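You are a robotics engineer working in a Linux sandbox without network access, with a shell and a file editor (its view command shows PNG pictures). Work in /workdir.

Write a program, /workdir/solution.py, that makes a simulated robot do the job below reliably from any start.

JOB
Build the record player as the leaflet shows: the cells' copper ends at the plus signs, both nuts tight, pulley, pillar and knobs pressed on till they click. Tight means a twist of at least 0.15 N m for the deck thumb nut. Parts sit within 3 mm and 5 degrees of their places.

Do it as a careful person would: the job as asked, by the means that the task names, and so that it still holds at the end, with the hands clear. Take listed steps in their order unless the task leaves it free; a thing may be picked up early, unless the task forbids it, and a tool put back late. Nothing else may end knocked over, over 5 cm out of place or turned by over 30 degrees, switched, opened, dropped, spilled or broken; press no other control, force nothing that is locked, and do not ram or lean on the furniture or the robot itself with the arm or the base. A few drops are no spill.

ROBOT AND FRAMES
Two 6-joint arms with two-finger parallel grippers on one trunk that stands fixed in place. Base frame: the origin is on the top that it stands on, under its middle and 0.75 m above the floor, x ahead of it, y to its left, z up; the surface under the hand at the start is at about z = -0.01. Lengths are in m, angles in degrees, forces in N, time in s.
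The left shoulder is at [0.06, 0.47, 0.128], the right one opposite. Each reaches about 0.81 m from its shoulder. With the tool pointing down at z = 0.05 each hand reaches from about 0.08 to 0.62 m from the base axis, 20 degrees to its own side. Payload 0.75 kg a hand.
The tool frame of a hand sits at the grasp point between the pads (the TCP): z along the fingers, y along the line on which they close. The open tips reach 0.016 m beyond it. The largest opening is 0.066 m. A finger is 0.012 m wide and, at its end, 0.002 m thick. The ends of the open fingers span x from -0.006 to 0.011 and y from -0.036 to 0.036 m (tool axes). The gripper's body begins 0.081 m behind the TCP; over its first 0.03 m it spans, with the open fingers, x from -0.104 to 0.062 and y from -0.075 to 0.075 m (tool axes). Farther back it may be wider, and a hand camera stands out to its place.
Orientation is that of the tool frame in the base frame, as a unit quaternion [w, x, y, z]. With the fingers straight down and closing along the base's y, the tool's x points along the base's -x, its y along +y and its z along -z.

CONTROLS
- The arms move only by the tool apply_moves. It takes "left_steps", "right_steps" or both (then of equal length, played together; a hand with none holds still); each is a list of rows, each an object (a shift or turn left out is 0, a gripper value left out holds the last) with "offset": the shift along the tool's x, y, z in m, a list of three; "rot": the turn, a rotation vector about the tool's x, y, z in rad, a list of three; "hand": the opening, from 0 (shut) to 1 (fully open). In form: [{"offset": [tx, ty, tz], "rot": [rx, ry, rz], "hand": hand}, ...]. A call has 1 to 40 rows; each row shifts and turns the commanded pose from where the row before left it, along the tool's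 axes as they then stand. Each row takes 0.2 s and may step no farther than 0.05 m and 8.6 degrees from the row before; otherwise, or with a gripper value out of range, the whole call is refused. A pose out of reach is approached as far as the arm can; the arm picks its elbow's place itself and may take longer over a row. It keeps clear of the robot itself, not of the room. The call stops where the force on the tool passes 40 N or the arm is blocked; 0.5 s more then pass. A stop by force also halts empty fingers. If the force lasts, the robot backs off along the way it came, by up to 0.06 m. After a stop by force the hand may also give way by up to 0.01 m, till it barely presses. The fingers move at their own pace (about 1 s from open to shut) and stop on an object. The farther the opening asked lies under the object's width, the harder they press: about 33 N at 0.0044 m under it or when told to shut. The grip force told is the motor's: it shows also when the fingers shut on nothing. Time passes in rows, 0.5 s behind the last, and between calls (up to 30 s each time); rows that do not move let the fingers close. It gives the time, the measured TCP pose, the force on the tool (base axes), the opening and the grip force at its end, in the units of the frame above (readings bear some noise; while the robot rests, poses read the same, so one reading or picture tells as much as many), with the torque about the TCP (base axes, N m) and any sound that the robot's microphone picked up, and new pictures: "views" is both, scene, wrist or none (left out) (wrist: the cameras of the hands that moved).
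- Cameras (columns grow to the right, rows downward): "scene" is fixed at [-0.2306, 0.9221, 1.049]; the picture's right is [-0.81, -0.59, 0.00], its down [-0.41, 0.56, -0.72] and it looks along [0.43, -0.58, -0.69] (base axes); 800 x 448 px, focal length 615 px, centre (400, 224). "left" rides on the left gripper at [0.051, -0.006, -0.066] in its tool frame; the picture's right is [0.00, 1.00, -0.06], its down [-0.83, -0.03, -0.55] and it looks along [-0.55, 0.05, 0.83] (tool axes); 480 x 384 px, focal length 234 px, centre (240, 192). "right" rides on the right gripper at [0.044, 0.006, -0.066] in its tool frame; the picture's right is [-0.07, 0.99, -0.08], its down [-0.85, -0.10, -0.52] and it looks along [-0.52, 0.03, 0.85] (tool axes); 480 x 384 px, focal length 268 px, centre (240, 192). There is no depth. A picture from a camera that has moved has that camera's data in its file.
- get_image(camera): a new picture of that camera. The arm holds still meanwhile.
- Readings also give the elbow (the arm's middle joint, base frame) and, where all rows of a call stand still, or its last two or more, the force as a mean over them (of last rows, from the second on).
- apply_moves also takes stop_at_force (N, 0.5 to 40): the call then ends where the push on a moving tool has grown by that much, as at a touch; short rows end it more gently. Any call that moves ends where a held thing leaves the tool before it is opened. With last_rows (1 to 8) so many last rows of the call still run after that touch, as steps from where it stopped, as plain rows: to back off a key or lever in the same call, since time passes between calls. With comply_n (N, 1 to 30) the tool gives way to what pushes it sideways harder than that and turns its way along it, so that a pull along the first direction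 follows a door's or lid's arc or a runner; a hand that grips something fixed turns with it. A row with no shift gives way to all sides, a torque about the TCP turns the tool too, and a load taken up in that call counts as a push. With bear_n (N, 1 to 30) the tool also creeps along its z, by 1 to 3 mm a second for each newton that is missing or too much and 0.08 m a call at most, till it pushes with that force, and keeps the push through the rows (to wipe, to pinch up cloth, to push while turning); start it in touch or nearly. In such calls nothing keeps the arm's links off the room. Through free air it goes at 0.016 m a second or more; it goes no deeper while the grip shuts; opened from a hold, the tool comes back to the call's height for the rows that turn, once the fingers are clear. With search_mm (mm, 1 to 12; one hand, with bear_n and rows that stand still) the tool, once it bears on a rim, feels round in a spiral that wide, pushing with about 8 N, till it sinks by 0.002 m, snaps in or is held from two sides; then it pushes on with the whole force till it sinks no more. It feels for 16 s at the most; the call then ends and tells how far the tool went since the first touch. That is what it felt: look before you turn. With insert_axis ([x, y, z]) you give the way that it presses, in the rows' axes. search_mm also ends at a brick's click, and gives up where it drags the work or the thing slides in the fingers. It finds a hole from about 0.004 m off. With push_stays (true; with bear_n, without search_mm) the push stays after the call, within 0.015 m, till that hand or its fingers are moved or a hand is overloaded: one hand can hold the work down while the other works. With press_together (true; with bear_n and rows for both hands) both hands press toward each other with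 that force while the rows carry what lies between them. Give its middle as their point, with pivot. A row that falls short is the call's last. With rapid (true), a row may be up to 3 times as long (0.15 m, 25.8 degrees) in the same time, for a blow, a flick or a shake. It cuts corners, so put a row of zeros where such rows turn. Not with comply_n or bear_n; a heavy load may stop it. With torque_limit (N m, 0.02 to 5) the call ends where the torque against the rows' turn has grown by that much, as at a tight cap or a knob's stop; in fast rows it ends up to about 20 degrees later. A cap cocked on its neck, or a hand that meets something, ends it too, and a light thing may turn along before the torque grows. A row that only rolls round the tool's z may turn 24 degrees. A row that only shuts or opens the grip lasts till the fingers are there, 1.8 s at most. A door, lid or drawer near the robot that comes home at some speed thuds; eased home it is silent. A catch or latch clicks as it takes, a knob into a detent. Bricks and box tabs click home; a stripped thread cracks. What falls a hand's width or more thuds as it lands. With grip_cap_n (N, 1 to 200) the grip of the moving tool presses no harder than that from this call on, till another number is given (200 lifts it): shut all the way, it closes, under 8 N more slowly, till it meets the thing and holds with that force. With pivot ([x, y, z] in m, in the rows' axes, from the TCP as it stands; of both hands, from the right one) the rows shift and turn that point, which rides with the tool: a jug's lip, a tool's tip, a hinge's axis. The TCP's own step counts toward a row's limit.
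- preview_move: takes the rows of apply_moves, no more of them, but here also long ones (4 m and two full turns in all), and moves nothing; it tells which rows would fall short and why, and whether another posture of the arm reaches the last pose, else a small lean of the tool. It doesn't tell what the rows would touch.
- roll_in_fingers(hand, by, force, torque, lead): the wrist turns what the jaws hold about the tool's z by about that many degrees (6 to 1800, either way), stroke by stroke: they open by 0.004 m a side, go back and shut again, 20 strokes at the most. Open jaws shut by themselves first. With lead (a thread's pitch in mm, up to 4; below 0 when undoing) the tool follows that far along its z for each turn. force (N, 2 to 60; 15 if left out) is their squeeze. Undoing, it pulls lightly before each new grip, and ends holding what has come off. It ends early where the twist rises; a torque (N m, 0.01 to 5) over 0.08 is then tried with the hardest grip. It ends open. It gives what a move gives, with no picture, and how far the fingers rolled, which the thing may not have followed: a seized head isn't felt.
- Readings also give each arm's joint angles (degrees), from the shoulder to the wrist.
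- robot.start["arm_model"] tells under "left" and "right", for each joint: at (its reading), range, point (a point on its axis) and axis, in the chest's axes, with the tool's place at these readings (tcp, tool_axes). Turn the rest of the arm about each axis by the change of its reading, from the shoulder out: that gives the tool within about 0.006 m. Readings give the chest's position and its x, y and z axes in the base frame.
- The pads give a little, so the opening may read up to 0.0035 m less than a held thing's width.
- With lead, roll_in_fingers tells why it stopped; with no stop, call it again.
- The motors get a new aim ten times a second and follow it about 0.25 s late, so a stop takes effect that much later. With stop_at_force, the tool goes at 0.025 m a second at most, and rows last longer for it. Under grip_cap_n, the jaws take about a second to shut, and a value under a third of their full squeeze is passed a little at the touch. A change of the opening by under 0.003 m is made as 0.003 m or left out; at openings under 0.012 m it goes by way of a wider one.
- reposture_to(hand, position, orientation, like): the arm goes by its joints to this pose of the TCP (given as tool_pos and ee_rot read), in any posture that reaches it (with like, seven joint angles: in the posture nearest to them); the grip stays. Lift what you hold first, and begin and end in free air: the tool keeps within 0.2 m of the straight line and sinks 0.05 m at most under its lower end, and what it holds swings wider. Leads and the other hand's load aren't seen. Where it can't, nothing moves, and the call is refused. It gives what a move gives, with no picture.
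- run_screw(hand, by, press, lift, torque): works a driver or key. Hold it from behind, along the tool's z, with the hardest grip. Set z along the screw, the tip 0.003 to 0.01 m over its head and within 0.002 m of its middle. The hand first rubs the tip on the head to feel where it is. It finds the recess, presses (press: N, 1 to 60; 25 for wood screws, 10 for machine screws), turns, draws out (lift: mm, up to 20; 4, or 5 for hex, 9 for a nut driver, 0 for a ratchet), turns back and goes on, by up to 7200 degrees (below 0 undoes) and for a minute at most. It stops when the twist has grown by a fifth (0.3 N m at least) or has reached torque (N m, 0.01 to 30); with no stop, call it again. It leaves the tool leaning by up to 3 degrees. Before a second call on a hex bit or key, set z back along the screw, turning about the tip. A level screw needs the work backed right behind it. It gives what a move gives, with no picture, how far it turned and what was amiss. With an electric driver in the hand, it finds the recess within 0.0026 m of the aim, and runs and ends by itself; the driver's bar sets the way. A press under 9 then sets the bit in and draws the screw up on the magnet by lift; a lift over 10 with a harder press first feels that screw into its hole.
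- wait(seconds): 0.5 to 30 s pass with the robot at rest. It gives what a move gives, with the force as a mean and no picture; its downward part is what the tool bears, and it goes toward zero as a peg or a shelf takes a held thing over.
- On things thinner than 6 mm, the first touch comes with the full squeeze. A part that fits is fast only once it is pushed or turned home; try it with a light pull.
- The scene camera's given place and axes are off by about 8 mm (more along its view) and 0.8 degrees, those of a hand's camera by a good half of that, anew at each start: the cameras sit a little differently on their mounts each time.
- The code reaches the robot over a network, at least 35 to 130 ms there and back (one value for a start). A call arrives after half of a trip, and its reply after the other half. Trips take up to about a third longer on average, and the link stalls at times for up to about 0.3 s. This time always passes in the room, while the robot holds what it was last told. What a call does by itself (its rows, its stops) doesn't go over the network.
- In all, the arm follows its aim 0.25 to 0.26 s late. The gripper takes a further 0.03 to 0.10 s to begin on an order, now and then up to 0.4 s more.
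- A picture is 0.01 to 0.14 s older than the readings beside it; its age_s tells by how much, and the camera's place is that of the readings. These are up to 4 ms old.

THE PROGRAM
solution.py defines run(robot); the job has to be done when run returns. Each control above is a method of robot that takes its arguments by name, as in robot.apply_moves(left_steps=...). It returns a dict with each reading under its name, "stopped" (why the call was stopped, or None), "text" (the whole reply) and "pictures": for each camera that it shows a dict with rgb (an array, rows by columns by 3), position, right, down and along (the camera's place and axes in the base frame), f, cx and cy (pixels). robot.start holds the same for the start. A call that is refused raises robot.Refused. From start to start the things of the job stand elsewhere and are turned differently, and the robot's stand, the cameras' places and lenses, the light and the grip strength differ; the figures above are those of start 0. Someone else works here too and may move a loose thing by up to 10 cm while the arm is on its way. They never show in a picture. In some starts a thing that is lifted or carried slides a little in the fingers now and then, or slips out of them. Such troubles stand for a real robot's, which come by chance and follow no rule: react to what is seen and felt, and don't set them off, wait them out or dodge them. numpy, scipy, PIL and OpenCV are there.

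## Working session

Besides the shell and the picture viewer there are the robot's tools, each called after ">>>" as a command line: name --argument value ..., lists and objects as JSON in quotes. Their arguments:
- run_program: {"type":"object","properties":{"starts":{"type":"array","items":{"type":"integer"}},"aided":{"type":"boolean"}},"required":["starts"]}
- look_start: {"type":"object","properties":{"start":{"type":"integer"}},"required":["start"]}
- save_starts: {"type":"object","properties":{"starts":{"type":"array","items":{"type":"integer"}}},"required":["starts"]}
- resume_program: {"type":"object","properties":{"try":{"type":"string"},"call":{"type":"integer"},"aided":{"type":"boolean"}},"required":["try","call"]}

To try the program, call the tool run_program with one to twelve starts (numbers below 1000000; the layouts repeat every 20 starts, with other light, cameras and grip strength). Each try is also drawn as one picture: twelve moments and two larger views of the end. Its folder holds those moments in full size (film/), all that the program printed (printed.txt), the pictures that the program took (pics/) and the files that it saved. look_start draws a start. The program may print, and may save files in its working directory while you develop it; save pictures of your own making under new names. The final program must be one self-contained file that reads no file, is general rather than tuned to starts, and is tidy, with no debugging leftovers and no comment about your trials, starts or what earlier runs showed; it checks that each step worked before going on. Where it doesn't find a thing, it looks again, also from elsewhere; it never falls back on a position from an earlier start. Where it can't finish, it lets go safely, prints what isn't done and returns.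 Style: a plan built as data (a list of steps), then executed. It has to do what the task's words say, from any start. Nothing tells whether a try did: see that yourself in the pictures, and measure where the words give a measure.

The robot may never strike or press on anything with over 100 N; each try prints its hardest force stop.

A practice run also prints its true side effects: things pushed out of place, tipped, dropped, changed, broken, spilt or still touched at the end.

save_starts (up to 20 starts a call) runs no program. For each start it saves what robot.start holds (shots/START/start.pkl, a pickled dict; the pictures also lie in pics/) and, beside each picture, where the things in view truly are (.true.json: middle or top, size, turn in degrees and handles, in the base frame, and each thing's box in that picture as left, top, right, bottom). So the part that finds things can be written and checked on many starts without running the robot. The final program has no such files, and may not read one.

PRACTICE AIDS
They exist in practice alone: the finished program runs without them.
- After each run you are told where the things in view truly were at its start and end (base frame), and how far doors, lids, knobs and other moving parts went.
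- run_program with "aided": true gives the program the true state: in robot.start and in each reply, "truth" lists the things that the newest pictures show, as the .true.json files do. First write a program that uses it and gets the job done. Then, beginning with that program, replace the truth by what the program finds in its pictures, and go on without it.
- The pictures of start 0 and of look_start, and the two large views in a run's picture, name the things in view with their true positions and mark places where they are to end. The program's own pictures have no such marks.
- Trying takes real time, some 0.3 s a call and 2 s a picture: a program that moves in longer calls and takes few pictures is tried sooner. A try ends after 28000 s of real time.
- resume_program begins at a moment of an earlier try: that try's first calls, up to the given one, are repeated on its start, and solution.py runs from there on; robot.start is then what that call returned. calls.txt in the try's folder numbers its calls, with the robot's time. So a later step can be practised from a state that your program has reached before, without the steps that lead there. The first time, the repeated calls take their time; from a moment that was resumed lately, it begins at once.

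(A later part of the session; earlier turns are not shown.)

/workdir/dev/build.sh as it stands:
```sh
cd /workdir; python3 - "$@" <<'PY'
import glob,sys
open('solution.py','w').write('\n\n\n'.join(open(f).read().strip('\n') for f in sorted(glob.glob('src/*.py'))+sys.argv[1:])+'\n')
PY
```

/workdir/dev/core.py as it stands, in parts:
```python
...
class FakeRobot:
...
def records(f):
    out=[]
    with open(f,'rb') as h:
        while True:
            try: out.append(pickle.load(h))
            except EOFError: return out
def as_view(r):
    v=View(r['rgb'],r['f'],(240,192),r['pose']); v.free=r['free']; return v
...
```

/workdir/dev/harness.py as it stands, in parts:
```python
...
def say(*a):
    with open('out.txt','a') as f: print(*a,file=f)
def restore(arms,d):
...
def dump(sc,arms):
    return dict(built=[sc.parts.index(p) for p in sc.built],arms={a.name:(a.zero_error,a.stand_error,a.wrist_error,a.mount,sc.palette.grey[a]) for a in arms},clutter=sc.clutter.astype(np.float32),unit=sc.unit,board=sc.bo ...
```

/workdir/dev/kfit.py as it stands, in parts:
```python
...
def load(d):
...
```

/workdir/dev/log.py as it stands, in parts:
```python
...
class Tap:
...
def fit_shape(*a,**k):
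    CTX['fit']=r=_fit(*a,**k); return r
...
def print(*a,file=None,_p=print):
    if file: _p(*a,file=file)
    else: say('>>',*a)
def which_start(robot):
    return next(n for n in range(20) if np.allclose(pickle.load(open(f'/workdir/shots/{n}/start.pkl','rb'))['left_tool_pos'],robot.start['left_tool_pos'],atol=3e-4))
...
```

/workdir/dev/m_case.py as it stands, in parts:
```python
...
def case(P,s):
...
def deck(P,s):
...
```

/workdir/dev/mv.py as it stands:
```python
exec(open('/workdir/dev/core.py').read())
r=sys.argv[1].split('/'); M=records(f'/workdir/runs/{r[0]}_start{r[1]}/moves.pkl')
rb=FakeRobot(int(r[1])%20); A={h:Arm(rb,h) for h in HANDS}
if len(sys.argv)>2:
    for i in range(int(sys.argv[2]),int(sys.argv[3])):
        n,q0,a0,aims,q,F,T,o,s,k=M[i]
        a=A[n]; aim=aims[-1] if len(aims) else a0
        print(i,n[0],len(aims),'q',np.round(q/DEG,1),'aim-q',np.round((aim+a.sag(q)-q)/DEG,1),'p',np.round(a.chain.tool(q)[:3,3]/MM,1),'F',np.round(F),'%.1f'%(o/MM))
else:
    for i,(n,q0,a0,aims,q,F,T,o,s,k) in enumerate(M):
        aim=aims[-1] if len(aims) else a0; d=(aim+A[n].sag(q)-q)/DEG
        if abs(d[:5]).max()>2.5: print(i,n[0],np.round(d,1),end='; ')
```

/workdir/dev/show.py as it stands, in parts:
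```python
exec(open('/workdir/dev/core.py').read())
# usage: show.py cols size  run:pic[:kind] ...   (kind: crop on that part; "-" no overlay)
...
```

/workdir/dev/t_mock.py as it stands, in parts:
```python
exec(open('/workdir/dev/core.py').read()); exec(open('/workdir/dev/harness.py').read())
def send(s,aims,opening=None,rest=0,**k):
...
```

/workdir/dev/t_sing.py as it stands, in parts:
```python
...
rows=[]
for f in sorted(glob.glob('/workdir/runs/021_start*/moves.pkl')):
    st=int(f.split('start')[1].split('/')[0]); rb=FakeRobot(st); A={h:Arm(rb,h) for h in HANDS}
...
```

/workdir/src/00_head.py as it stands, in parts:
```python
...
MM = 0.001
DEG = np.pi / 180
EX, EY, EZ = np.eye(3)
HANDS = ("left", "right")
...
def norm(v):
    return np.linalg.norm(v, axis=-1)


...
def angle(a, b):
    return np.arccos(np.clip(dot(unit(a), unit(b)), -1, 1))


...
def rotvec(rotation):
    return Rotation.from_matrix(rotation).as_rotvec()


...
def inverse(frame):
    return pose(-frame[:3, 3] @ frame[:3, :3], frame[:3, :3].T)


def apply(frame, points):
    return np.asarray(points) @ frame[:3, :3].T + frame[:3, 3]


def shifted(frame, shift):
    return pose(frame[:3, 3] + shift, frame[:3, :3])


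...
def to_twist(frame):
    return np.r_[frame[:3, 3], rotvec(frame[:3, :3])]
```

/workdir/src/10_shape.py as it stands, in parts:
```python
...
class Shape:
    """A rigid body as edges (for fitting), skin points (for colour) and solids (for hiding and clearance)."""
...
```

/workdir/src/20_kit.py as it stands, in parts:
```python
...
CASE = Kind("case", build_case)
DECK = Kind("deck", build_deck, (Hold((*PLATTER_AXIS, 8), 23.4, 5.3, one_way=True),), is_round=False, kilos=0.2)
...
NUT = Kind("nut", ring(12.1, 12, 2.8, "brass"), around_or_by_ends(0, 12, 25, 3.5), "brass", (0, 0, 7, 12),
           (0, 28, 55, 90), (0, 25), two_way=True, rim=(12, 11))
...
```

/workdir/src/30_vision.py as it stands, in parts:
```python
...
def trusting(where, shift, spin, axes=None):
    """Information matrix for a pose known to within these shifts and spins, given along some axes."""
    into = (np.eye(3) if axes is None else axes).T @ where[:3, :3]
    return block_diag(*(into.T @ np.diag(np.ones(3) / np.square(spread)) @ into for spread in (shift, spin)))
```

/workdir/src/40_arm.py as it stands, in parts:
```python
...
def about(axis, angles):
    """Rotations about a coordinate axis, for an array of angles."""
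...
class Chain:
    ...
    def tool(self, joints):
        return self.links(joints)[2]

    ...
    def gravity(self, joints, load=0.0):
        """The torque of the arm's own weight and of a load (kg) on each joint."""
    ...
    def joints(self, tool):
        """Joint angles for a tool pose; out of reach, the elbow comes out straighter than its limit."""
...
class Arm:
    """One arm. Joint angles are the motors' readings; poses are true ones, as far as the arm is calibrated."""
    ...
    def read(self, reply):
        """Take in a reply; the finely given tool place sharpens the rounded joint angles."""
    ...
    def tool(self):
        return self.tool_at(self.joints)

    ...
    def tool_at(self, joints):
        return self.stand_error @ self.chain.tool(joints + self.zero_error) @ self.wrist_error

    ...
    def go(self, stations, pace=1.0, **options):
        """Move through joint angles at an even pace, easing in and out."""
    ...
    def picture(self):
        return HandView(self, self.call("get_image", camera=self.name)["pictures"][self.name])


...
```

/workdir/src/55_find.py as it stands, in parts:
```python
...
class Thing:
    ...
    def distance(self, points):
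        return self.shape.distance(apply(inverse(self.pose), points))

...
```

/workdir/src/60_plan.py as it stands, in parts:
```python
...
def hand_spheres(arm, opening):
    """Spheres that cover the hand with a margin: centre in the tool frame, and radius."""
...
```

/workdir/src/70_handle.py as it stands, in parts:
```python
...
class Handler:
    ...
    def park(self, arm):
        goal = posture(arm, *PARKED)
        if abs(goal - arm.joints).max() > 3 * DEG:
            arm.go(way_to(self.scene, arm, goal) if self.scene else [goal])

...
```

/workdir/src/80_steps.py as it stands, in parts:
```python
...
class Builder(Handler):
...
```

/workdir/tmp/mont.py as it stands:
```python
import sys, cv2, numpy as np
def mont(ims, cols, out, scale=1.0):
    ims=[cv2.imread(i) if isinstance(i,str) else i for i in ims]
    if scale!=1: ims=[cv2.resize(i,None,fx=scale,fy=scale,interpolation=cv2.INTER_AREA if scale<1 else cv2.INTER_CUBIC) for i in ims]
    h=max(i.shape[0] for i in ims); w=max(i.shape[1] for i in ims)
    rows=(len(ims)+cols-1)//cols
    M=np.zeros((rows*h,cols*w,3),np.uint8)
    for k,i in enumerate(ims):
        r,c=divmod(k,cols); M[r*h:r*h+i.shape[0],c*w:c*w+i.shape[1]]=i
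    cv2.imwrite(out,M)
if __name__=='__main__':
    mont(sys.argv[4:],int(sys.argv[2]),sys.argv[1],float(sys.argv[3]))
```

View /workdir/tmp/a.png

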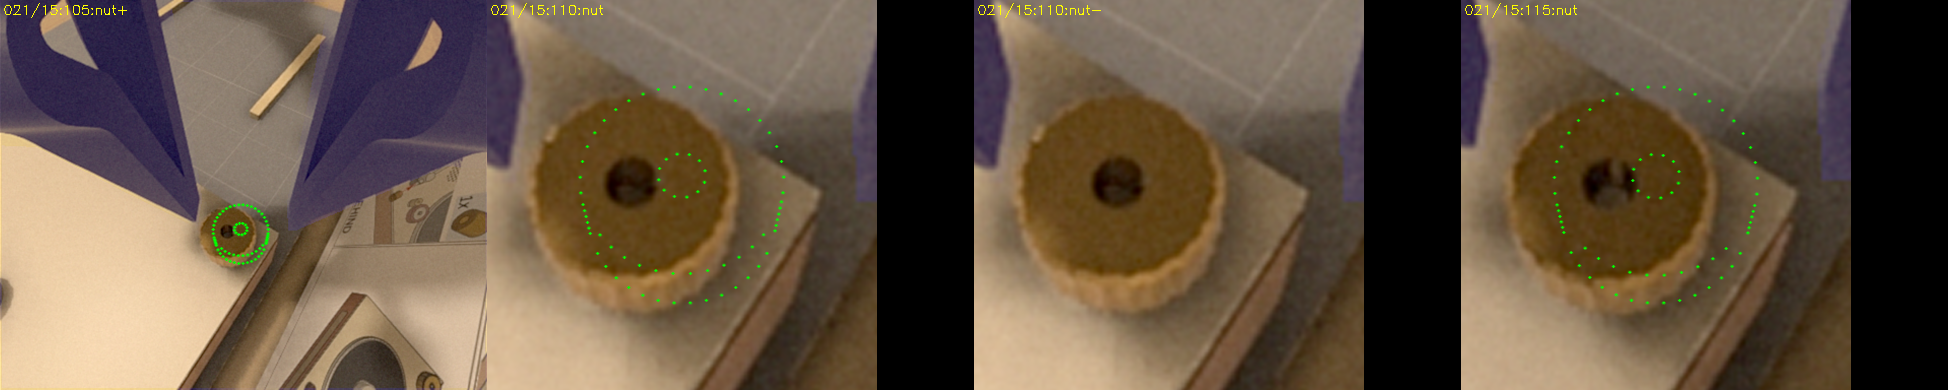

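```bash
cd /workdir && python3 dev/mv.py 021/15 334 346 | cut -c1-150; python3 - <<'E'
exec(open('/workdir/dev/core.py').read()); exec(open('/workdir/dev/harness.py').read())
S=records('runs/021_start15/states.pkl'); rb=FakeRobot(15); arms=[Arm(rb,h) for h in HANDS]
sc=restore(arms,{**S[0],**S[6]}); R=records('runs/021_start15/views.pkl')
for i in range(101,112):
    r=R[i]; a=arms[HANDS.index(r['hand'])]; sp=hand_spheres(a,r['opening'])
    print(i,r['hand'],np.round(r['joints']/DEG),'leaf gap',(sc.fixtures[1].distance(apply(r['tool'],sp[:,:3]))-sp[:,3]).min()/MM,[p[:3,3]/MM for n,p in r['parts'] if n=='nut'])
print(arms[0].zero_error/DEG,arms[1].zero_error/DEG)
E
python3 dev/show.py 4 300 021/15:103:nut 021/15:104:nut 021/15:108:nut 021/15:109:nut
```

```text
334 l 13 q [-49.2  38.3  57.8  27.1  79.2 -75.3] aim-q [-0.2  0.7  0.3  0.  -0.2 -0.2] p [487.  112.5 116.9] F [-5.  7.  0.] 65.5
335 l 18 q [ -36.5   53.1   29.3   -3.1   97.5 -157.7] aim-q [ 0.1  0.4  0.6  0.1 -0.4 -0.5] p [514.6 120.7 100.9] F [-10.   6.  -2.] 34.7
336 l 11 q [ -35.7   32.9   53.8  -28.3   83.1 -115.6] aim-q [ 0.3 -0.9  0.9 -0.3 -0.1  0.6] p [448.8  74.9 192.4] F [12. -8.  2.] 65.5
337 l 17 q [-65.3  36.4  46.8  25.4  87.7 -65.8] aim-q [-0.4  0.9 -0.3  0.1  0.2  0.3] p [369.3   3.4 192.2] F [-5. 12. -5.] 65.5
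338 l 9 q [-41.4  40.5  48.8   8.2  83.4 -43.1] aim-q [ 0.3  0.5  0.6 -0.1  0.   0.3] p [502.8 117.  124.9] F [ 2. -2.  1.] 65.5
339 l 15 q [-32.6  42.2  44.6 -12.7  86.8  46.6] aim-q [ 0.4  0.3  1.  -0.2 -0.6  0.6] p [514.1 127.3 133.3] F [-11.   7.  -3.] 65.5
340 l 32 q [ -36.6   53.6   28.1   -3.    97.7 -157.8] aim-q [-0.3 -0.2  1.5  0.1 -0.6 -0.4] p [515.7 118.3 101.6] F [ 4. -3.  2.] 34.7
341 l 10 q [ -35.5   32.8   53.7  -28.4   83.4 -115.1] aim-q [ 0.2 -0.9  0.8 -0.4 -0.2  0.2] p [449.1  76.2 193.2] F [12. -8.  2.] 65.5
342 l 17 q [-65.4  36.3  46.3  25.5  88.  -65.9] aim-q [-0.3  0.6  0.3  0.1 -0.3  0.3] p [368.5   2.6 195.6] F [-4. 12. -4.] 65.5
343 l 9 q [-41.6  40.   48.4   8.   84.  -43.5] aim-q [ 0.5  0.7  0.8 -0.1 -0.4  0.6] p [500.2 115.4 131.4] F [ 1. -1.  3.] 65.5
344 l 15 q [-32.7  41.5  46.  -12.7  85.7  46.8] aim-q [ 0.5  1.  -0.3 -0.3  0.2  0.5] p [513.3 127.5 133.3] F [-11.   6.  -3.] 65.5
345 l 32 q [ -36.7   52.9   29.2   -3.    97.6 -158.1] aim-q [-0.3  0.9 -0.1  0.2 -0.1 -0.2] p [513.7 119.5 103.1] F [-11.   9.  -2.] 34.7
101 left [-37.  48.  36.  -1.  92.  -8.] leaf gap 78.22134481869212 [array([ 359.89, -131.09,   56.33]), array([294.09, -26.72,   6.61])]
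102 left [-37.  47.  42.  -1.  86.  -8.] leaf gap 65.42661787252393 [array([ 361.37, -131.51,   55.87]), array([294.09, -26.72,   6.61])]
103 left [-37.  36.  56.  -3.  77.   2.] leaf gap 83.57853342694351 [array([ 361.2 , -131.91,   55.57]), array([524.12, 103.12,  61.72])]
104 left [-49.  38.  58.  27.  79. -75.] leaf gap 104.18577323958945 [array([ 361.2 , -131.91,   55.57]), array([524.12, 103.12,  61.72])]
105 left [ -36.   53.   29.   -3.   98. -158.] leaf gap 64.70722225400306 [array([ 360.86, -131.22,   56.2 ]), array([524.67, 103.15,  61.3 ])]
106 left [ -36.   33.   54.  -28.   83. -116.] leaf gap 148.95102177597863 [array([ 360.86, -131.22,   56.2 ]), array([524.67, 103.15,  61.3 ])]
107 left [-65.  36.  47.  25.  88. -66.] leaf gap 258.15898151025823 [array([ 360.86, -131.22,   56.2 ]), array([524.67, 103.15,  61.3 ])]
108 left [-41.  41.  49.   8.  83. -43.] leaf gap 102.95903110577815 [array([ 360.27, -130.54,   55.89]), array([524.67, 103.15,  61.3 ])]
109 left [-33.  42.  45. -13.  87.  47.] leaf gap 70.79145063008653 [array([ 360.27, -130.54,   55.89]), array([524.67, 103.15,  61.3 ])]
110 left [ -37.   54.   28.   -3.   98. -158.] leaf gap 65.04892943033181 [array([ 360.64, -130.55,   56.14]), array([524.7 , 103.07,  61.56])]
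111 left [ -36.   33.   54.  -28.   83. -115.] leaf gap 148.9117816438532 [array([ 360.64, -130.55,   56.14]), array([524.7 , 103.07,  61.56])]
[-0.95 -0.27 -0.27  1.77 -3.46  0.1 ] [ 0.6   0.03 -0.29 -3.56 -1.59  0.53]
```

View /workdir/tmp/a.png

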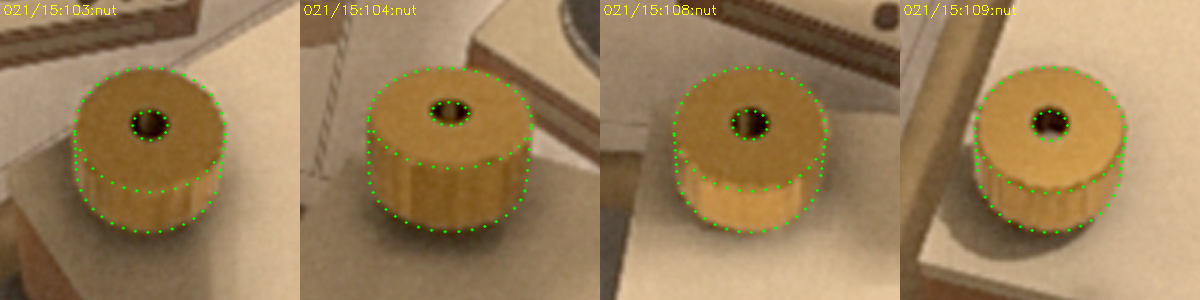

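```bash
cd /workdir && python3 dev/show.py 3 420 021/15:105:deck+ 021/15:120:deck+ 021/15:135:deck+; sed -n 1,152p src/50_calibrate.py | sed -n 40,152p
```

```text
        own, other = np.arange(len(unlike)), unlike.argmin(1)
        keep, nearest = unlike.argmin(0)[other] == own, unlike[own, other]
        unlike[own, other] = 1
        keep &= nearest < 0.6 * unlike.min(1)
        if keep.sum() >= 8:
            chosen = np.flatnonzero(keep)[np.argsort(nearest[keep])[:80]]
            pairs += [(i, j)] * len(chosen)
            rays += list(np.stack([rays_i[chosen], rays_j[other[chosen]]], 1))
    return np.array(pairs), np.array(rays)


def crossings(cameras, pairs, rays):
    """For pairs of rays: the angle by which they miss each other, and where they come nearest."""
    first, second = np.einsum("nkij,nkj->kni", cameras[pairs, :3, :3], rays)
    base = cameras[pairs[:, 1], :3, 3] - cameras[pairs[:, 0], :3, 3]
    normal, beside_first, beside_second = np.cross(first, second), np.cross(base, first), np.cross(base, second)
    miss = dot(base, normal) / np.hypot(norm(beside_first), norm(beside_second))
    depth = dot(beside_second, normal) / np.maximum(dot(normal, normal), 1e-12)
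    depth = np.where((depth > 0) & (norm(normal) > 0.2), depth, np.nan)
    return miss, cameras[pairs[:, 0], :3, 3] + depth[:, None] * first


def edge_sightings(views, things, reach):
    """The things' edges as found in the views: view, thing, point on it, normal of the plane of sight, weight."""
    rows = []
    for number, view in enumerate(views):
        for index, thing in enumerate(things):
            others = [other for other in things if other is not thing]
            _, points, normals, weight = visible_outline(view, thing.shape, thing.pose, others, reach)
            if len(points) < 4:
                continue
            pixels = view.project(apply(thing.pose, points))
            offset, clear = find_edges(view, pixels, normals, reach)
            pixels += offset[:, None] * normals
            planes = unit(np.cross(view.rays(pixels), view.rays(pixels + normals[:, ::-1] * (1, -1))))
            rows.append((np.full(len(points), number), np.full(len(points), index), points,
                         planes @ view.pose[:3, :3], weight * clear * 60 / (30 + weight.sum())))
    return [np.concatenate(column) for column in zip(*rows)]


class Calibration:
    """Finds the errors of each arm's joint zeros, stand and wrist at which all pictures agree."""

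    def __init__(self, arms, views):
        self.arms = arms
        self.views = [view for arm in arms for view in views if view.arm is arm]
        self.readings = [np.array([view.joints for view in views if view.arm is arm]) for arm in arms]
        self.prior = np.diag(np.tile(ERROR_SPREAD, 2) ** -2)
        for arm in arms:
            calibrate_mount(arm, [view for view in views if view.arm is arm])
        self.adopt(np.zeros(36))
        self.pairs, self.rays = match_features(self.views)

    def adopt(self, errors):
        self.errors = errors
        self.cameras(errors)
        for view in self.views:
            view.place()

    def cameras(self, errors):
        """Give the arms these errors; returns where that puts the camera of each view."""
        for arm, (zero, stand, wrist) in zip(self.arms, errors[:36].reshape(2, 3, 6)):
            arm.zero_error, arm.stand_error, arm.wrist_error = zero, from_twist(stand), from_twist(wrist)
        return np.concatenate([arm.tool_at(readings) @ arm.mount for arm, readings in zip(self.arms, self.readings)])

    @staticmethod
    def solve(misses, weights, values, prior, widths):
        """Robust least squares; misses beyond each of the widths in turn count less and less."""
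        for width in widths:
            miss = misses(values)
            slopes = np.transpose([(misses(values + 1e-6 * step) - miss) / 1e-6 for step in np.eye(len(values))])
            share = 0.2 * weights / (width ** 2 * (1 + (miss / width) ** 2) ** 1.5)
            values = values - np.linalg.solve(slopes.T @ (slopes * share[:, None]) + prior,
                                              slopes.T @ (share * miss) + prior @ values)
        return values

    def on_features(self):
        self.adopt(self.solve(lambda errors: crossings(self.cameras(errors), self.pairs, self.rays)[0], 1.0,
                              self.errors, self.prior, np.r_[np.geomspace(4, 0.15, 14), 0.15, 0.15] * DEG))

    def on_things(self, things, reach):
        """Refine on the edges of level things, whose poses follow; returns by what share they look too small."""
        number, index, points, planes, weights = edge_sightings(self.views, things, reach)
        level = [pose(thing.pose[:3, 3], turn(heading(thing.pose[:3, 0]) * EZ)) for thing in things]

        def placed(values):
            return np.array([where @ from_twist(twist) for where, twist in zip(level, values[36:-1].reshape(-1, 6))])

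        def misses(values):
            cameras, frames = self.cameras(values), placed(values)[index]
            sight = np.einsum("nij,nj->ni", frames[:, :3, :3], points * (1 + values[-1])) + frames[:, :3, 3]
            off_plane = np.einsum("ni,nij,nj->n", unit(sight - cameras[number, :3, 3]), cameras[number, :3, :3], planes)
            return np.r_[crossings(cameras, self.pairs, self.rays)[0], off_plane]

        values = np.r_[self.errors, np.ravel([to_twist(inverse(a) @ b.pose) for a, b in zip(level, things)]), 0]
        upright = trusting(np.eye(4), 0.1, (0.03 * DEG, 0.03 * DEG, 1))
        values = self.solve(misses, np.r_[np.full(len(self.pairs), 0.5), weights], values,
                            block_diag(self.prior, *[upright] * len(things), 100), np.array([0.1, 0.06]) * reach * DEG)
        self.adopt(values[:36])
        for thing, where in zip(things, placed(values)):
            thing.pose = where
        return values[-1]

    def points(self):
        """Where matching rays meet."""
        miss, points = crossings(self.cameras(self.errors), self.pairs, self.rays)
        return points[(abs(miss) < 0.4 * DEG) & np.isfinite(points[:, 0])]


ERROR_SPREAD = np.r_[np.radians([1.0, 1, 1, 2, 2, 4]), np.repeat([1.5 * MM, 0.2 * DEG, 1.2 * MM, 0.6 * DEG], 3)]
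FINGER_LINES = (((-1.48, 0, 15.85), (8.78, 0, 15.85), 1), ((-1.48, 0, 15.85), (-9.6, 0, -35), 1),
                ((8.78, 0.7, 15.85), (17.7, 11.7, -20), 1), ((12.35, 0, 1.5), (17.7, 0, -20), 0.3),
                ((4.72, 0, -5.28), (0.24, 0, -30), 0.5), ((4.72, 0, -5.28), (13.2, 0, -35), 1))
```

View /workdir/tmp/a.png

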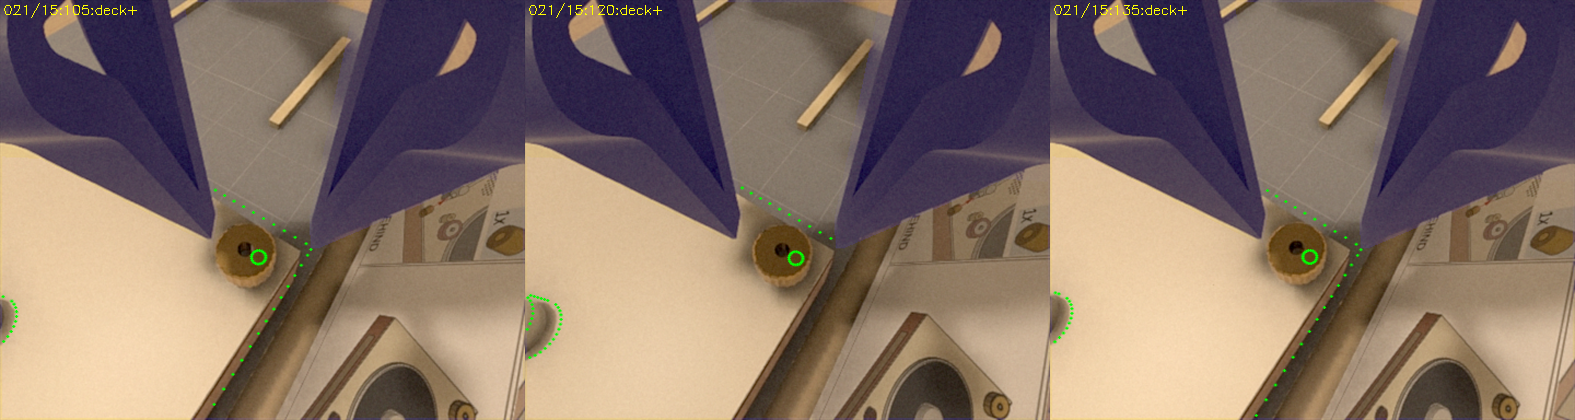

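```bash
cd /workdir && cat > dev/t_off.py <<'E'
exec(open('/workdir/dev/core.py').read())
R=records('runs/021_start15/views.pkl'); u=R[-1]['unit']
sh={k:k.build(Shape(u/MM)) for k in (DECK,CASE,NUT)}
for i in (101,102,103,104,105,106,107,108,109,110,111,115):
    r=R[i]; v=as_view(r); P=r['parts'][1][1]; best=None
    for dx,dy in itertools.product((-5,0,5),repeat=2):
        f=fit_shape(sh[DECK],[v],shifted(P,np.array([dx,dy,0])*MM),trusting(P,5*MM,2*DEG),(12,8,5,3,2))
        if best is None or f.support>best.support: best=f
    C=P@inverse(best.pose); T=r['tool']; q=r['joints']; W=about(2,q[0])
    print(i,np.round(q/DEG),'%.2f'%best.support,'tool err (rad,tan,z)',W.T@((C@T-T)[:3,3])/MM,'rot',W.T@rotvec(C[:3,:3])/DEG)
E
python3 dev/t_off.py; ls runs/021_start15/pics | sed -n '1,3p;200,215p'
```

```text
101 [-37.  48.  36.  -1.  92.  -8.] 0.62 tool err (rad,tan,z) [-0.55 -0.52  1.11] rot [ 0.16  0.18 -0.24]
102 [-37.  47.  42.  -1.  86.  -8.] 0.52 tool err (rad,tan,z) [ 1.89  1.24 -1.91] rot [-0.37 -0.55 -0.36]
103 [-37.  36.  56.  -3.  77.   2.] 0.51 tool err (rad,tan,z) [ 1.02  2.3  -2.4 ] rot [-1.32 -0.42 -0.95]
104 [-49.  38.  58.  27.  79. -75.] 0.55 tool err (rad,tan,z) [ 4.17  2.51 -1.68] rot [-0.35  1.73  1.  ]
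105 [ -36.   53.   29.   -3.   98. -158.] 0.60 tool err (rad,tan,z) [ -1.26   7.43 -18.01] rot [-3.72 -0.03  0.23]
106 [ -36.   33.   54.  -28.   83. -116.] 0.66 tool err (rad,tan,z) [ 0.44 -0.86  0.72] rot [0.2  0.23 0.32]
107 [-65.  36.  47.  25.  88. -66.] 0.75 tool err (rad,tan,z) [ 1.27 -0.06  0.4 ] rot [-0.07  0.12  0.28]
108 [-41.  41.  49.   8.  83. -43.] 0.55 tool err (rad,tan,z) [-1.96 -2.    2.18] rot [ 0.23 -0.44 -0.13]
109 [-33.  42.  45. -13.  87.  47.] 0.75 tool err (rad,tan,z) [-0.43 -0.34  0.44] rot [ 0.16  0.03 -0.01]
110 [ -37.   54.   28.   -3.   98. -158.] 0.53 tool err (rad,tan,z) [-1.17  8.68 -5.51] rot [-1.2  -0.25  0.72]
111 [ -36.   33.   54.  -28.   83. -115.] 0.67 tool err (rad,tan,z) [ 0.54 -0.19  0.46] rot [0.2  0.14 0.13]
115 [ -37.   53.   29.   -3.   98. -158.] 0.53 tool err (rad,tan,z) [1.29 4.48 3.65] rot [ 0.55 -0.28  0.41]
000_left.json
000_left.png
000_right.json
438_right.png
444_right.json
444_right.png
453_right.json
453_right.png
456_right.json
456_right.png
459_left.json
459_left.png
470_left.json
470_left.png
472_left.json
472_left.png
489_left.json
489_left.png
491_left.json
```

```bash
cd /workdir && cat > dev/t_off.py <<'E'
exec(open('/workdir/dev/core.py').read())
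R=records('runs/021_start15/views.pkl'); rb=FakeRobot(15); A={h:Arm(rb,h) for h in HANDS}
F=sorted((f for f in glob.glob('runs/021_start15/pics/*.json') if '000_' not in f),key=lambda f:int(os.path.basename(f).split('_')[0])); print(len(R),len(F)); print(open(F[105]).read()[:400])
for i,(r,f) in enumerate(zip(R,F)):
    j=json.load(open(f)); a=A[r['hand']]; C=a.chain.tool(r['joints'])@a.mount
    d=(C[:3,3]-j['position'])/MM
    if norm(d)>.8 or i in (104,105): print(i,os.path.basename(f),d,angle(C[:3,2],np.array(j['along']))/DEG,j.get('age_s'))
E
python3 dev/t_off.py
```

```text
163 163
{"position": [0.5508, 0.0821, 0.1676], "right": [-0.8263, -0.5611, 0.0496], "down": [-0.4476, 0.7075, 0.5469], "along": [-0.342, 0.4297, -0.8358], "f": 265.1, "cx": 240.0, "cy": 192.0, "age_s": 0.041}
59 231_left.json [ 0.53  0.46 -0.5 ] 0.09249148668354888 0.022
104 491_left.json [-0.36  0.21 -0.21] 0.058920090651945055 0.037
105 493_left.json [-0.01 -0.4  -0.4 ] 0.1861386611102198 0.041
```

```bash
cd /workdir && cat > dev/t_off.py <<'E'
exec(open('/workdir/dev/core.py').read()); exec(open('/workdir/dev/harness.py').read())
S=records('runs/021_start15/states.pkl'); rb=FakeRobot(15); arms=[Arm(rb,h) for h in HANDS]
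sc=restore(arms,{**S[0],**S[6]}); R=records('runs/021_start15/views.pkl'); a=arms[0]
print(to_twist(a.wrist_error)*np.repeat([1e3,57.3],3),to_twist(a.stand_error)*np.repeat([1e3,57.3],3))
for i in (105,110):
    r=R[i]; v=as_view(r); P=r['parts'][1][1]; N=[p for n,p in r['parts'] if n=='nut'][1]
    for j in (0,3,4):
        out=[]
        for d in np.arange(-3,3.1,.2)*(.35 if j==0 else 1):
            v.pose=a.tool_at(r['joints']+d*DEG*np.eye(6)[j])@a.mount
            out.append((fit_shape(sc.deck.shape,[v],P,trusting(P,.1*MM,.01*DEG),(2,)).support,fit_shape(sc.shapes[NUT],[v],N,trusting(N,.1*MM,.01*DEG),(2,)).support,d))
        print(i,j,np.round(max(out),2),np.round(max(out,key=lambda o:o[1]),2))
# all follow-ups: correction in the arm's frame against the load on joints 4 and 5
import re
for f in sorted(glob.glob('runs/021_start*/')):
    st=int(f.split('start')[1][:-1]); R=records(f+'views.pkl'); S=records(f+'states.pkl'); arms={h:Arm(FakeRobot(st),h) for h in HANDS}; o=[]
    for m in re.finditer(r'follow \[(.*?)\] ([\d.]+) pic (\d+)',open(f+'out.txt').read()):
        r=R[int(m[3])]; d=about(2,r['joints'][0]).T@np.array(m[1].split(),float); a=arms[r['hand']]
        if norm(d)>1.5: print(st,m[3],r['tag'][:10],r['hand'],d,np.round(r['joints']/DEG),a.chain.gravity(r['joints']+S[0]['arms'][r['hand']][0])[3:5])
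E
python3 dev/t_off.py
```

```text
[ 0.15 -0.16 -0.11 -0.37 -0.11  0.  ] [-0.05 -1.51  1.12  0.08  0.22 -0.06]
105 0 [0.47 0.49 0.56] [0.47 0.49 0.56]
105 3 [0.39 0.49 1.4 ] [0.39 0.49 1.4 ]
105 4 [0.32 0.22 1.6 ] [0.32 0.22 1.6 ]
110 0 [0.39 0.34 0.49] [0.36 0.39 0.56]
110 3 [0.4 0.3 1.2] [0.25 0.41 1.4 ]
110 4 [ 0.29  0.14 -1.  ] [0.18 0.21 1.6 ]
0 45 motor in i left [1.39 0.11 1.1 ] [-73.  42.  61.  -2.  54.  15.] [0.05 0.33]
0 181 platter on left [ 0.68 -0.63  1.2 ] [-88.  54.  40.  -1.  71.  19.] [0.06 0.25]
17 113 second nut left [-1.64 -0.08  0.  ] [ -40.   45.   47.    0.   89. -162.] [-0.03 -0.11]
18 103 first nut  left [-2.39 -0.63  0.  ] [ -36.   48.   44.   -4.   87. -160.] [-0.02 -0.08]
18 171 platter on right [ 1.79 -0.22 -0.1 ] [26. 26. 85. -1. 59.  4.] [0.01 0.2 ]
19 112 second nut left [-2.68 -0.23  0.  ] [ -36.   51.   37.    1.   90. -160.] [-0.01 -0.08]
19 114 second nut left [-1.76  0.19  0.  ] [ -36.   51.   37.    2.   90. -160.] [-0.02 -0.08]
5 115 second nut left [-1.71 -0.14  0.1 ] [ -40.   53.   34.    0.   91. -160.] [-0.05 -0.07]
7 111 second nut left [ 2.66  0.63 -0.1 ] [ -37.   41.   57.    6.   87. -160.] [-0.07 -0.17]
8 111 second nut left [-1.58 -0.65  0.  ] [ -43.   46.   46.   -0.   88. -160.] [-0.07 -0.08]
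8 130 second nut left [-1.97 -1.25  0.  ] [ -42.   39.   59.   -6.   82. -160.] [ 0.   -0.09]
8 305 tone arm o right [-0.4  -1.65  0.1 ] [42. 32. 65.  2. 81. 22.] [0.03 0.09]
```

```bash
cd /workdir && python3 - <<'E'
exec(open('/workdir/dev/core.py').read())
for f in glob.glob('runs/021_start*/states.pkl')+glob.glob('runs/019_start11/states.pkl'):
    st=int(f.split('start')[1].split('/')[0]); pickle.dump(records(f)[0],open(f'tmp/scene{st}.pkl','wb'))
E
ls tmp/scene*.pkl | wc -l; cat > body.py <<'E'
def run(robot):
    st=which_start(robot); b=Builder(Tap(robot)); sc=b.scene=restore(b.arms,pickle.load(open(f'/workdir/tmp/scene{st}.pkl','rb')))
    arm=b.arms[0]; b.park(b.arms[1])
    def look(q):
        arm.go([np.radians(q)],rest=1); v=arm.picture(); out=[]; W=about(2,arm.joints[0])
        for dx,dy in itertools.product((-4,0,4),repeat=2):
            P=shifted(sc.case.pose,np.array([dx,dy,0])*MM); out.append(fit_shape(sc.case.shape,[v],P,trusting(P,np.multiply((3,3,1),MM),.02*DEG),(7,5,3,2)))
        f=max(out,key=lambda f:f.support); say(np.round(arm.joints/DEG),'%.2f'%f.support,W.T@(f.pose-sc.case.pose)[:3,3]/MM,arm.torque,arm.chain.gravity(arm.joints+arm.zero_error)[3:5])
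    arm.go([np.radians([-36.5,33,53,-3,90,0])])
    for r in (0,-60,-100,-120,-140,-158,-140,-100,0,100,140,158): look([-36.5,53.1,29.3,-3.1,97.5,r])
    for r in (158,0,-158): look([-36.5,44,46,-3.1,90,r])
    for q5 in (85,90,94,102): look([-36.5,50,33,-3.1,q5,-158])
    for q4 in (-9,-6,0,3,6): look([-36.5,50,33,q4,97,-158])
E
bash dev/build.sh dev/harness.py dev/log.py body.py
```

```text
20
```

>>> run_program --starts '[15]' --aided true

```text
start 15: the program ran to its end; ended at 74 s after 52 calls; force stops 0; side effects: none; picture: runs/023_start15/film.png
truly, at the start (base frame, m): record player case middle [0.433, -0.011, 0.034], turned -91.0 degrees; turntable motor middle [0.24, -0.186, 0.029], turned -89.0 degrees; small loudspeaker middle [0.228, -0.298, 0.017], turned 103.0 degrees; baby cell middle [0.298, 0.059, 0.015], turned 93.0 degrees; baby cell middle [0.247, 0.023, 0.015], turned 91.0 degrees; deck plate middle [0.371, 0.292, 0.027], turned -179.0 degrees; idler wheel middle [0.323, -0.238, 0.008], turned -89.0 degrees; turntable platter middle [0.453, -0.251, 0.015], turned -131.0 degrees; tone arm middle [0.145, 0.04, 0.003], turned -138.0 degrees; counterweight middle [0.234, -0.073, 0.012], turned -89.0 degrees; deck thumb nut middle [0.363, -0.379, 0.009], turned 169.0 degrees; deck thumb nut middle [0.479, -0.353, 0.009], turned -16.0 degrees; motor pulley middle [0.318, -0.175, 0.009], turned -89.0 degrees; tone arm pillar middle [0.351, -0.296, 0.014], turned -117.0 degrees; push-on control cap middle [0.158, -0.372, -0.001], turned 79.0 degrees; push-on control cap middle [0.328, -0.426, -0.001], turned 76.0 degrees
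truly, at the end (base frame, m): record player case middle [0.433, -0.011, 0.034], turned -91.0 degrees; turntable motor middle [0.24, -0.186, 0.029], turned -89.0 degrees; small loudspeaker middle [0.228, -0.298, 0.017], turned 103.0 degrees; baby cell middle [0.298, 0.059, 0.015], turned 93.0 degrees; baby cell middle [0.247, 0.023, 0.015], turned 91.0 degrees; deck plate middle [0.371, 0.292, 0.027], turned -179.0 degrees; idler wheel middle [0.323, -0.238, 0.008], turned -89.0 degrees; turntable platter middle [0.453, -0.251, 0.015], turned -131.0 degrees; tone arm middle [0.145, 0.04, 0.003], turned -138.0 degrees; counterweight middle [0.234, -0.073, 0.012], turned -89.0 degrees; deck thumb nut middle [0.363, -0.379, 0.009], turned 169.0 degrees; deck thumb nut middle [0.479, -0.353, 0.009], turned -16.0 degrees; motor pulley middle [0.318, -0.175, 0.009], turned -89.0 degrees; tone arm pillar middle [0.351, -0.296, 0.014], turned -117.0 degrees; push-on control cap middle [0.158, -0.372, -0.001], turned 79.0 degrees; push-on control cap middle [0.328, -0.426, -0.001], turned 76.0 degrees
```

```bash
cd /workdir && cat runs/023_start15/out.txt
```

```text
[-37.  53.  29.  -3.  97.  -0.] 0.61 [-1.12 -5.24 -0.5 ] [0.01 0.08 0.07] [0.01 0.15]
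[-37.  54.  28.  -3.  98. -60.] 0.64 [-1.6  -6.3  -0.85] [ 0.09  0.04 -0.08] [-0.07  0.1 ]
[ -36.   53.   30.   -3.   97. -100.] 0.68 [-0.73 -5.24 -0.01] [ 0.   -0.1  -0.06] [-0.08  0.03]
[ -37.   53.   29.   -3.   98. -120.] 0.66 [-1.25 -5.15 -0.72] [-0.07 -0.01 -0.09] [-0.07  0.  ]
[ -36.   53.   31.   -3.   97. -140.] 0.62 [-0.32 -2.5  -0.75] [ 0.04  0.06 -0.08] [-0.05 -0.03]
[ -36.   53.   31.   -3.   97. -158.] 0.59 [-0.71 -2.86 -0.86] [-0.03 -0.05 -0.08] [-0.02 -0.04]
[ -37.   53.   28.   -3.   98. -140.] 0.58 [-1.53 -6.11 -0.88] [ 0.02 -0.04  0.08] [-0.04 -0.02]
[ -36.   53.   29.   -3.   98. -100.] 0.67 [-1.62 -5.61 -0.72] [0.1  0.01 0.08] [-0.08  0.03]
[-37.  54.  30.  -3.  97.  -0.] 0.64 [-0.66 -4.04 -0.64] [-0.1  -0.03  0.07] [0.01 0.13]
[-36.  52.  29.  -3.  97. 100.] 0.64 [-0.85 -4.5  -0.3 ] [0.11 0.06 0.05] [0.11 0.04]
[-36.  53.  30.  -3.  97. 140.] 0.68 [-0.66 -3.5  -0.33] [0.06 0.01 0.11] [ 0.08 -0.03]
[-36.  53.  30.  -3.  97. 158.] 0.68 [-0.35 -2.82 -0.79] [0.11 0.05 0.06] [ 0.05 -0.04]
[-36.  44.  47.  -3.  89. 158.] 0.69 [ 0.3  -0.19 -0.96] [-0.04  0.   -0.04] [ 0.05 -0.04]
[-36.  44.  45.  -3.  90.  -0.] 0.65 [ 0.03  0.17 -0.39] [ 0.08  0.04 -0.04] [0.02 0.15]
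[ -36.   44.   46.   -3.   90. -158.] 0.59 [ 0.19 -0.09 -0.9 ] [ 0.01  0.11 -0.05] [-0.02 -0.04]
[ -37.   50.   32.   -3.   85. -158.] 0.67 [ 0.69 -1.16 -0.09] [-0.03  0.06 -0.05] [-0.02  0.1 ]
[ -37.   50.   33.   -3.   90. -158.] 0.61 [ 0.62 -0.5  -0.72] [ 0.03 -0.03  0.08] [-0.02  0.04]
[ -37.   50.   33.   -3.   94. -158.] 0.57 [ 0.93 -0.99 -0.85] [-0.1  -0.02  0.07] [-0.02 -0.01]
[ -36.   50.   31.   -3.  103. -158.] 0.60 [-0.33 -2.48 -0.48] [ 0.04  0.01 -0.05] [-0.02 -0.09]
[ -37.   50.   33.   -9.   97. -158.] 0.61 [ 0.61 -0.58 -0.39] [ 0.06 -0.01  0.06] [ 0.05 -0.04]
[ -37.   50.   32.   -6.   98. -158.] 0.60 [ 0.56 -1.17 -0.46] [-0.04 -0.03  0.02] [ 0.01 -0.04]
[ -37.   50.   33.   -0.   97. -158.] 0.57 [ 0.65 -0.26 -0.69] [-0.06 -0.02 -0.01] [-0.05 -0.04]
[ -37.   50.   33.    3.   97. -158.] 0.63 [ 0.8  -0.37 -0.88] [-0.1  -0.02 -0.05] [-0.09 -0.04]
[ -36.   50.   33.    6.   97. -158.] 0.69 [ 0.69  0.1  -0.9 ] [0.   0.07 0.04] [-0.12 -0.04]
```

```bash
cd /workdir && cat > dev/t_off.py <<'E'
exec(open('/workdir/dev/core.py').read())
for f in sorted(glob.glob('runs/021_start*/')):
    R=records(f+'views.pkl'); o=[]; u=R[-1]['unit']
    for i,r in enumerate(R):
        T=r['truth'] or []; c=[t for t in T if 'case' in t['name']]; p=[t for t in T if 'pulley' in t['name']]; m=[t for t in T if t['name']=='turntable motor']
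        if c and p and p[0]['centre'][2]>.05 and not r['held']:
            k=(p[0]['foot_top_z'],m and m[0]['foot_top_z'],m and m[0]['tilt'],c[0]['foot_top_z'][0],r['tag'][:6]=='pulley')
            if not o or o[-1]!=k: o.append(k)
    print(f[5:],'%.3f'%(u/MM),o[:4])
    print('    leans',[(round(angle(r['tool'][:3,2],-EZ)/DEG),round(r['joints'][2]/DEG)) for r in R if r['tag'][:6]=='pulley' and abs(r['opening']-.045)<.003][:5])
E
python3 dev/t_off.py
```

```text
021_start0/ 0.969 [([0.057, 0.068], [0.012, 0.063], 0, 0.002, True), ([0.055, 0.067], [0.012, 0.063], 0, 0.002, False)]
    leans [(14, 27), (14, 25), (14, 26)]
021_start10/ 0.982 [([0.059, 0.071], [0.015, 0.067], 0, 0.005, False)]
    leans []
021_start13/ 0.983 [([0.067, 0.078], [0.021, 0.073], 0, 0.011, True), ([0.065, 0.077], [0.021, 0.073], 0, 0.011, False)]
    leans [(4, 39), (4, 40)]
021_start15/ 0.973 []
    leans []
021_start17/ 0.980 [([0.063, 0.075], [0.018, 0.07], 0, 0.008, True)]
    leans [(8, 40), (8, 40), (8, 39), (8, 39), (8, 41)]
021_start18/ 0.985 [([0.061, 0.073], [0.017, 0.069], 0, 0.007, False)]
    leans []
021_start19/ 0.987 [([0.061, 0.073], [0.016, 0.068], 0, 0.006, True), ([0.06, 0.072], [0.016, 0.068], 0, 0.006, False)]
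    leans [(15, 34), (15, 35)]
021_start5/ 0.965 [([0.053, 0.065], [0.014, 0.065], 0, 0.004, True), ([0.057, 0.069], [0.014, 0.065], 0, 0.004, False)]
    leans []
021_start7/ 0.932 [([0.055, 0.066], [0.013, 0.062], 0, 0.003, False)]
    leans []
021_start8/ 0.984 [([0.064, 0.076], [0.019, 0.071], 0, 0.009, True), ([0.063, 0.075], [0.019, 0.071], 0, 0.009, False)]
    leans [(4, 43)]
```

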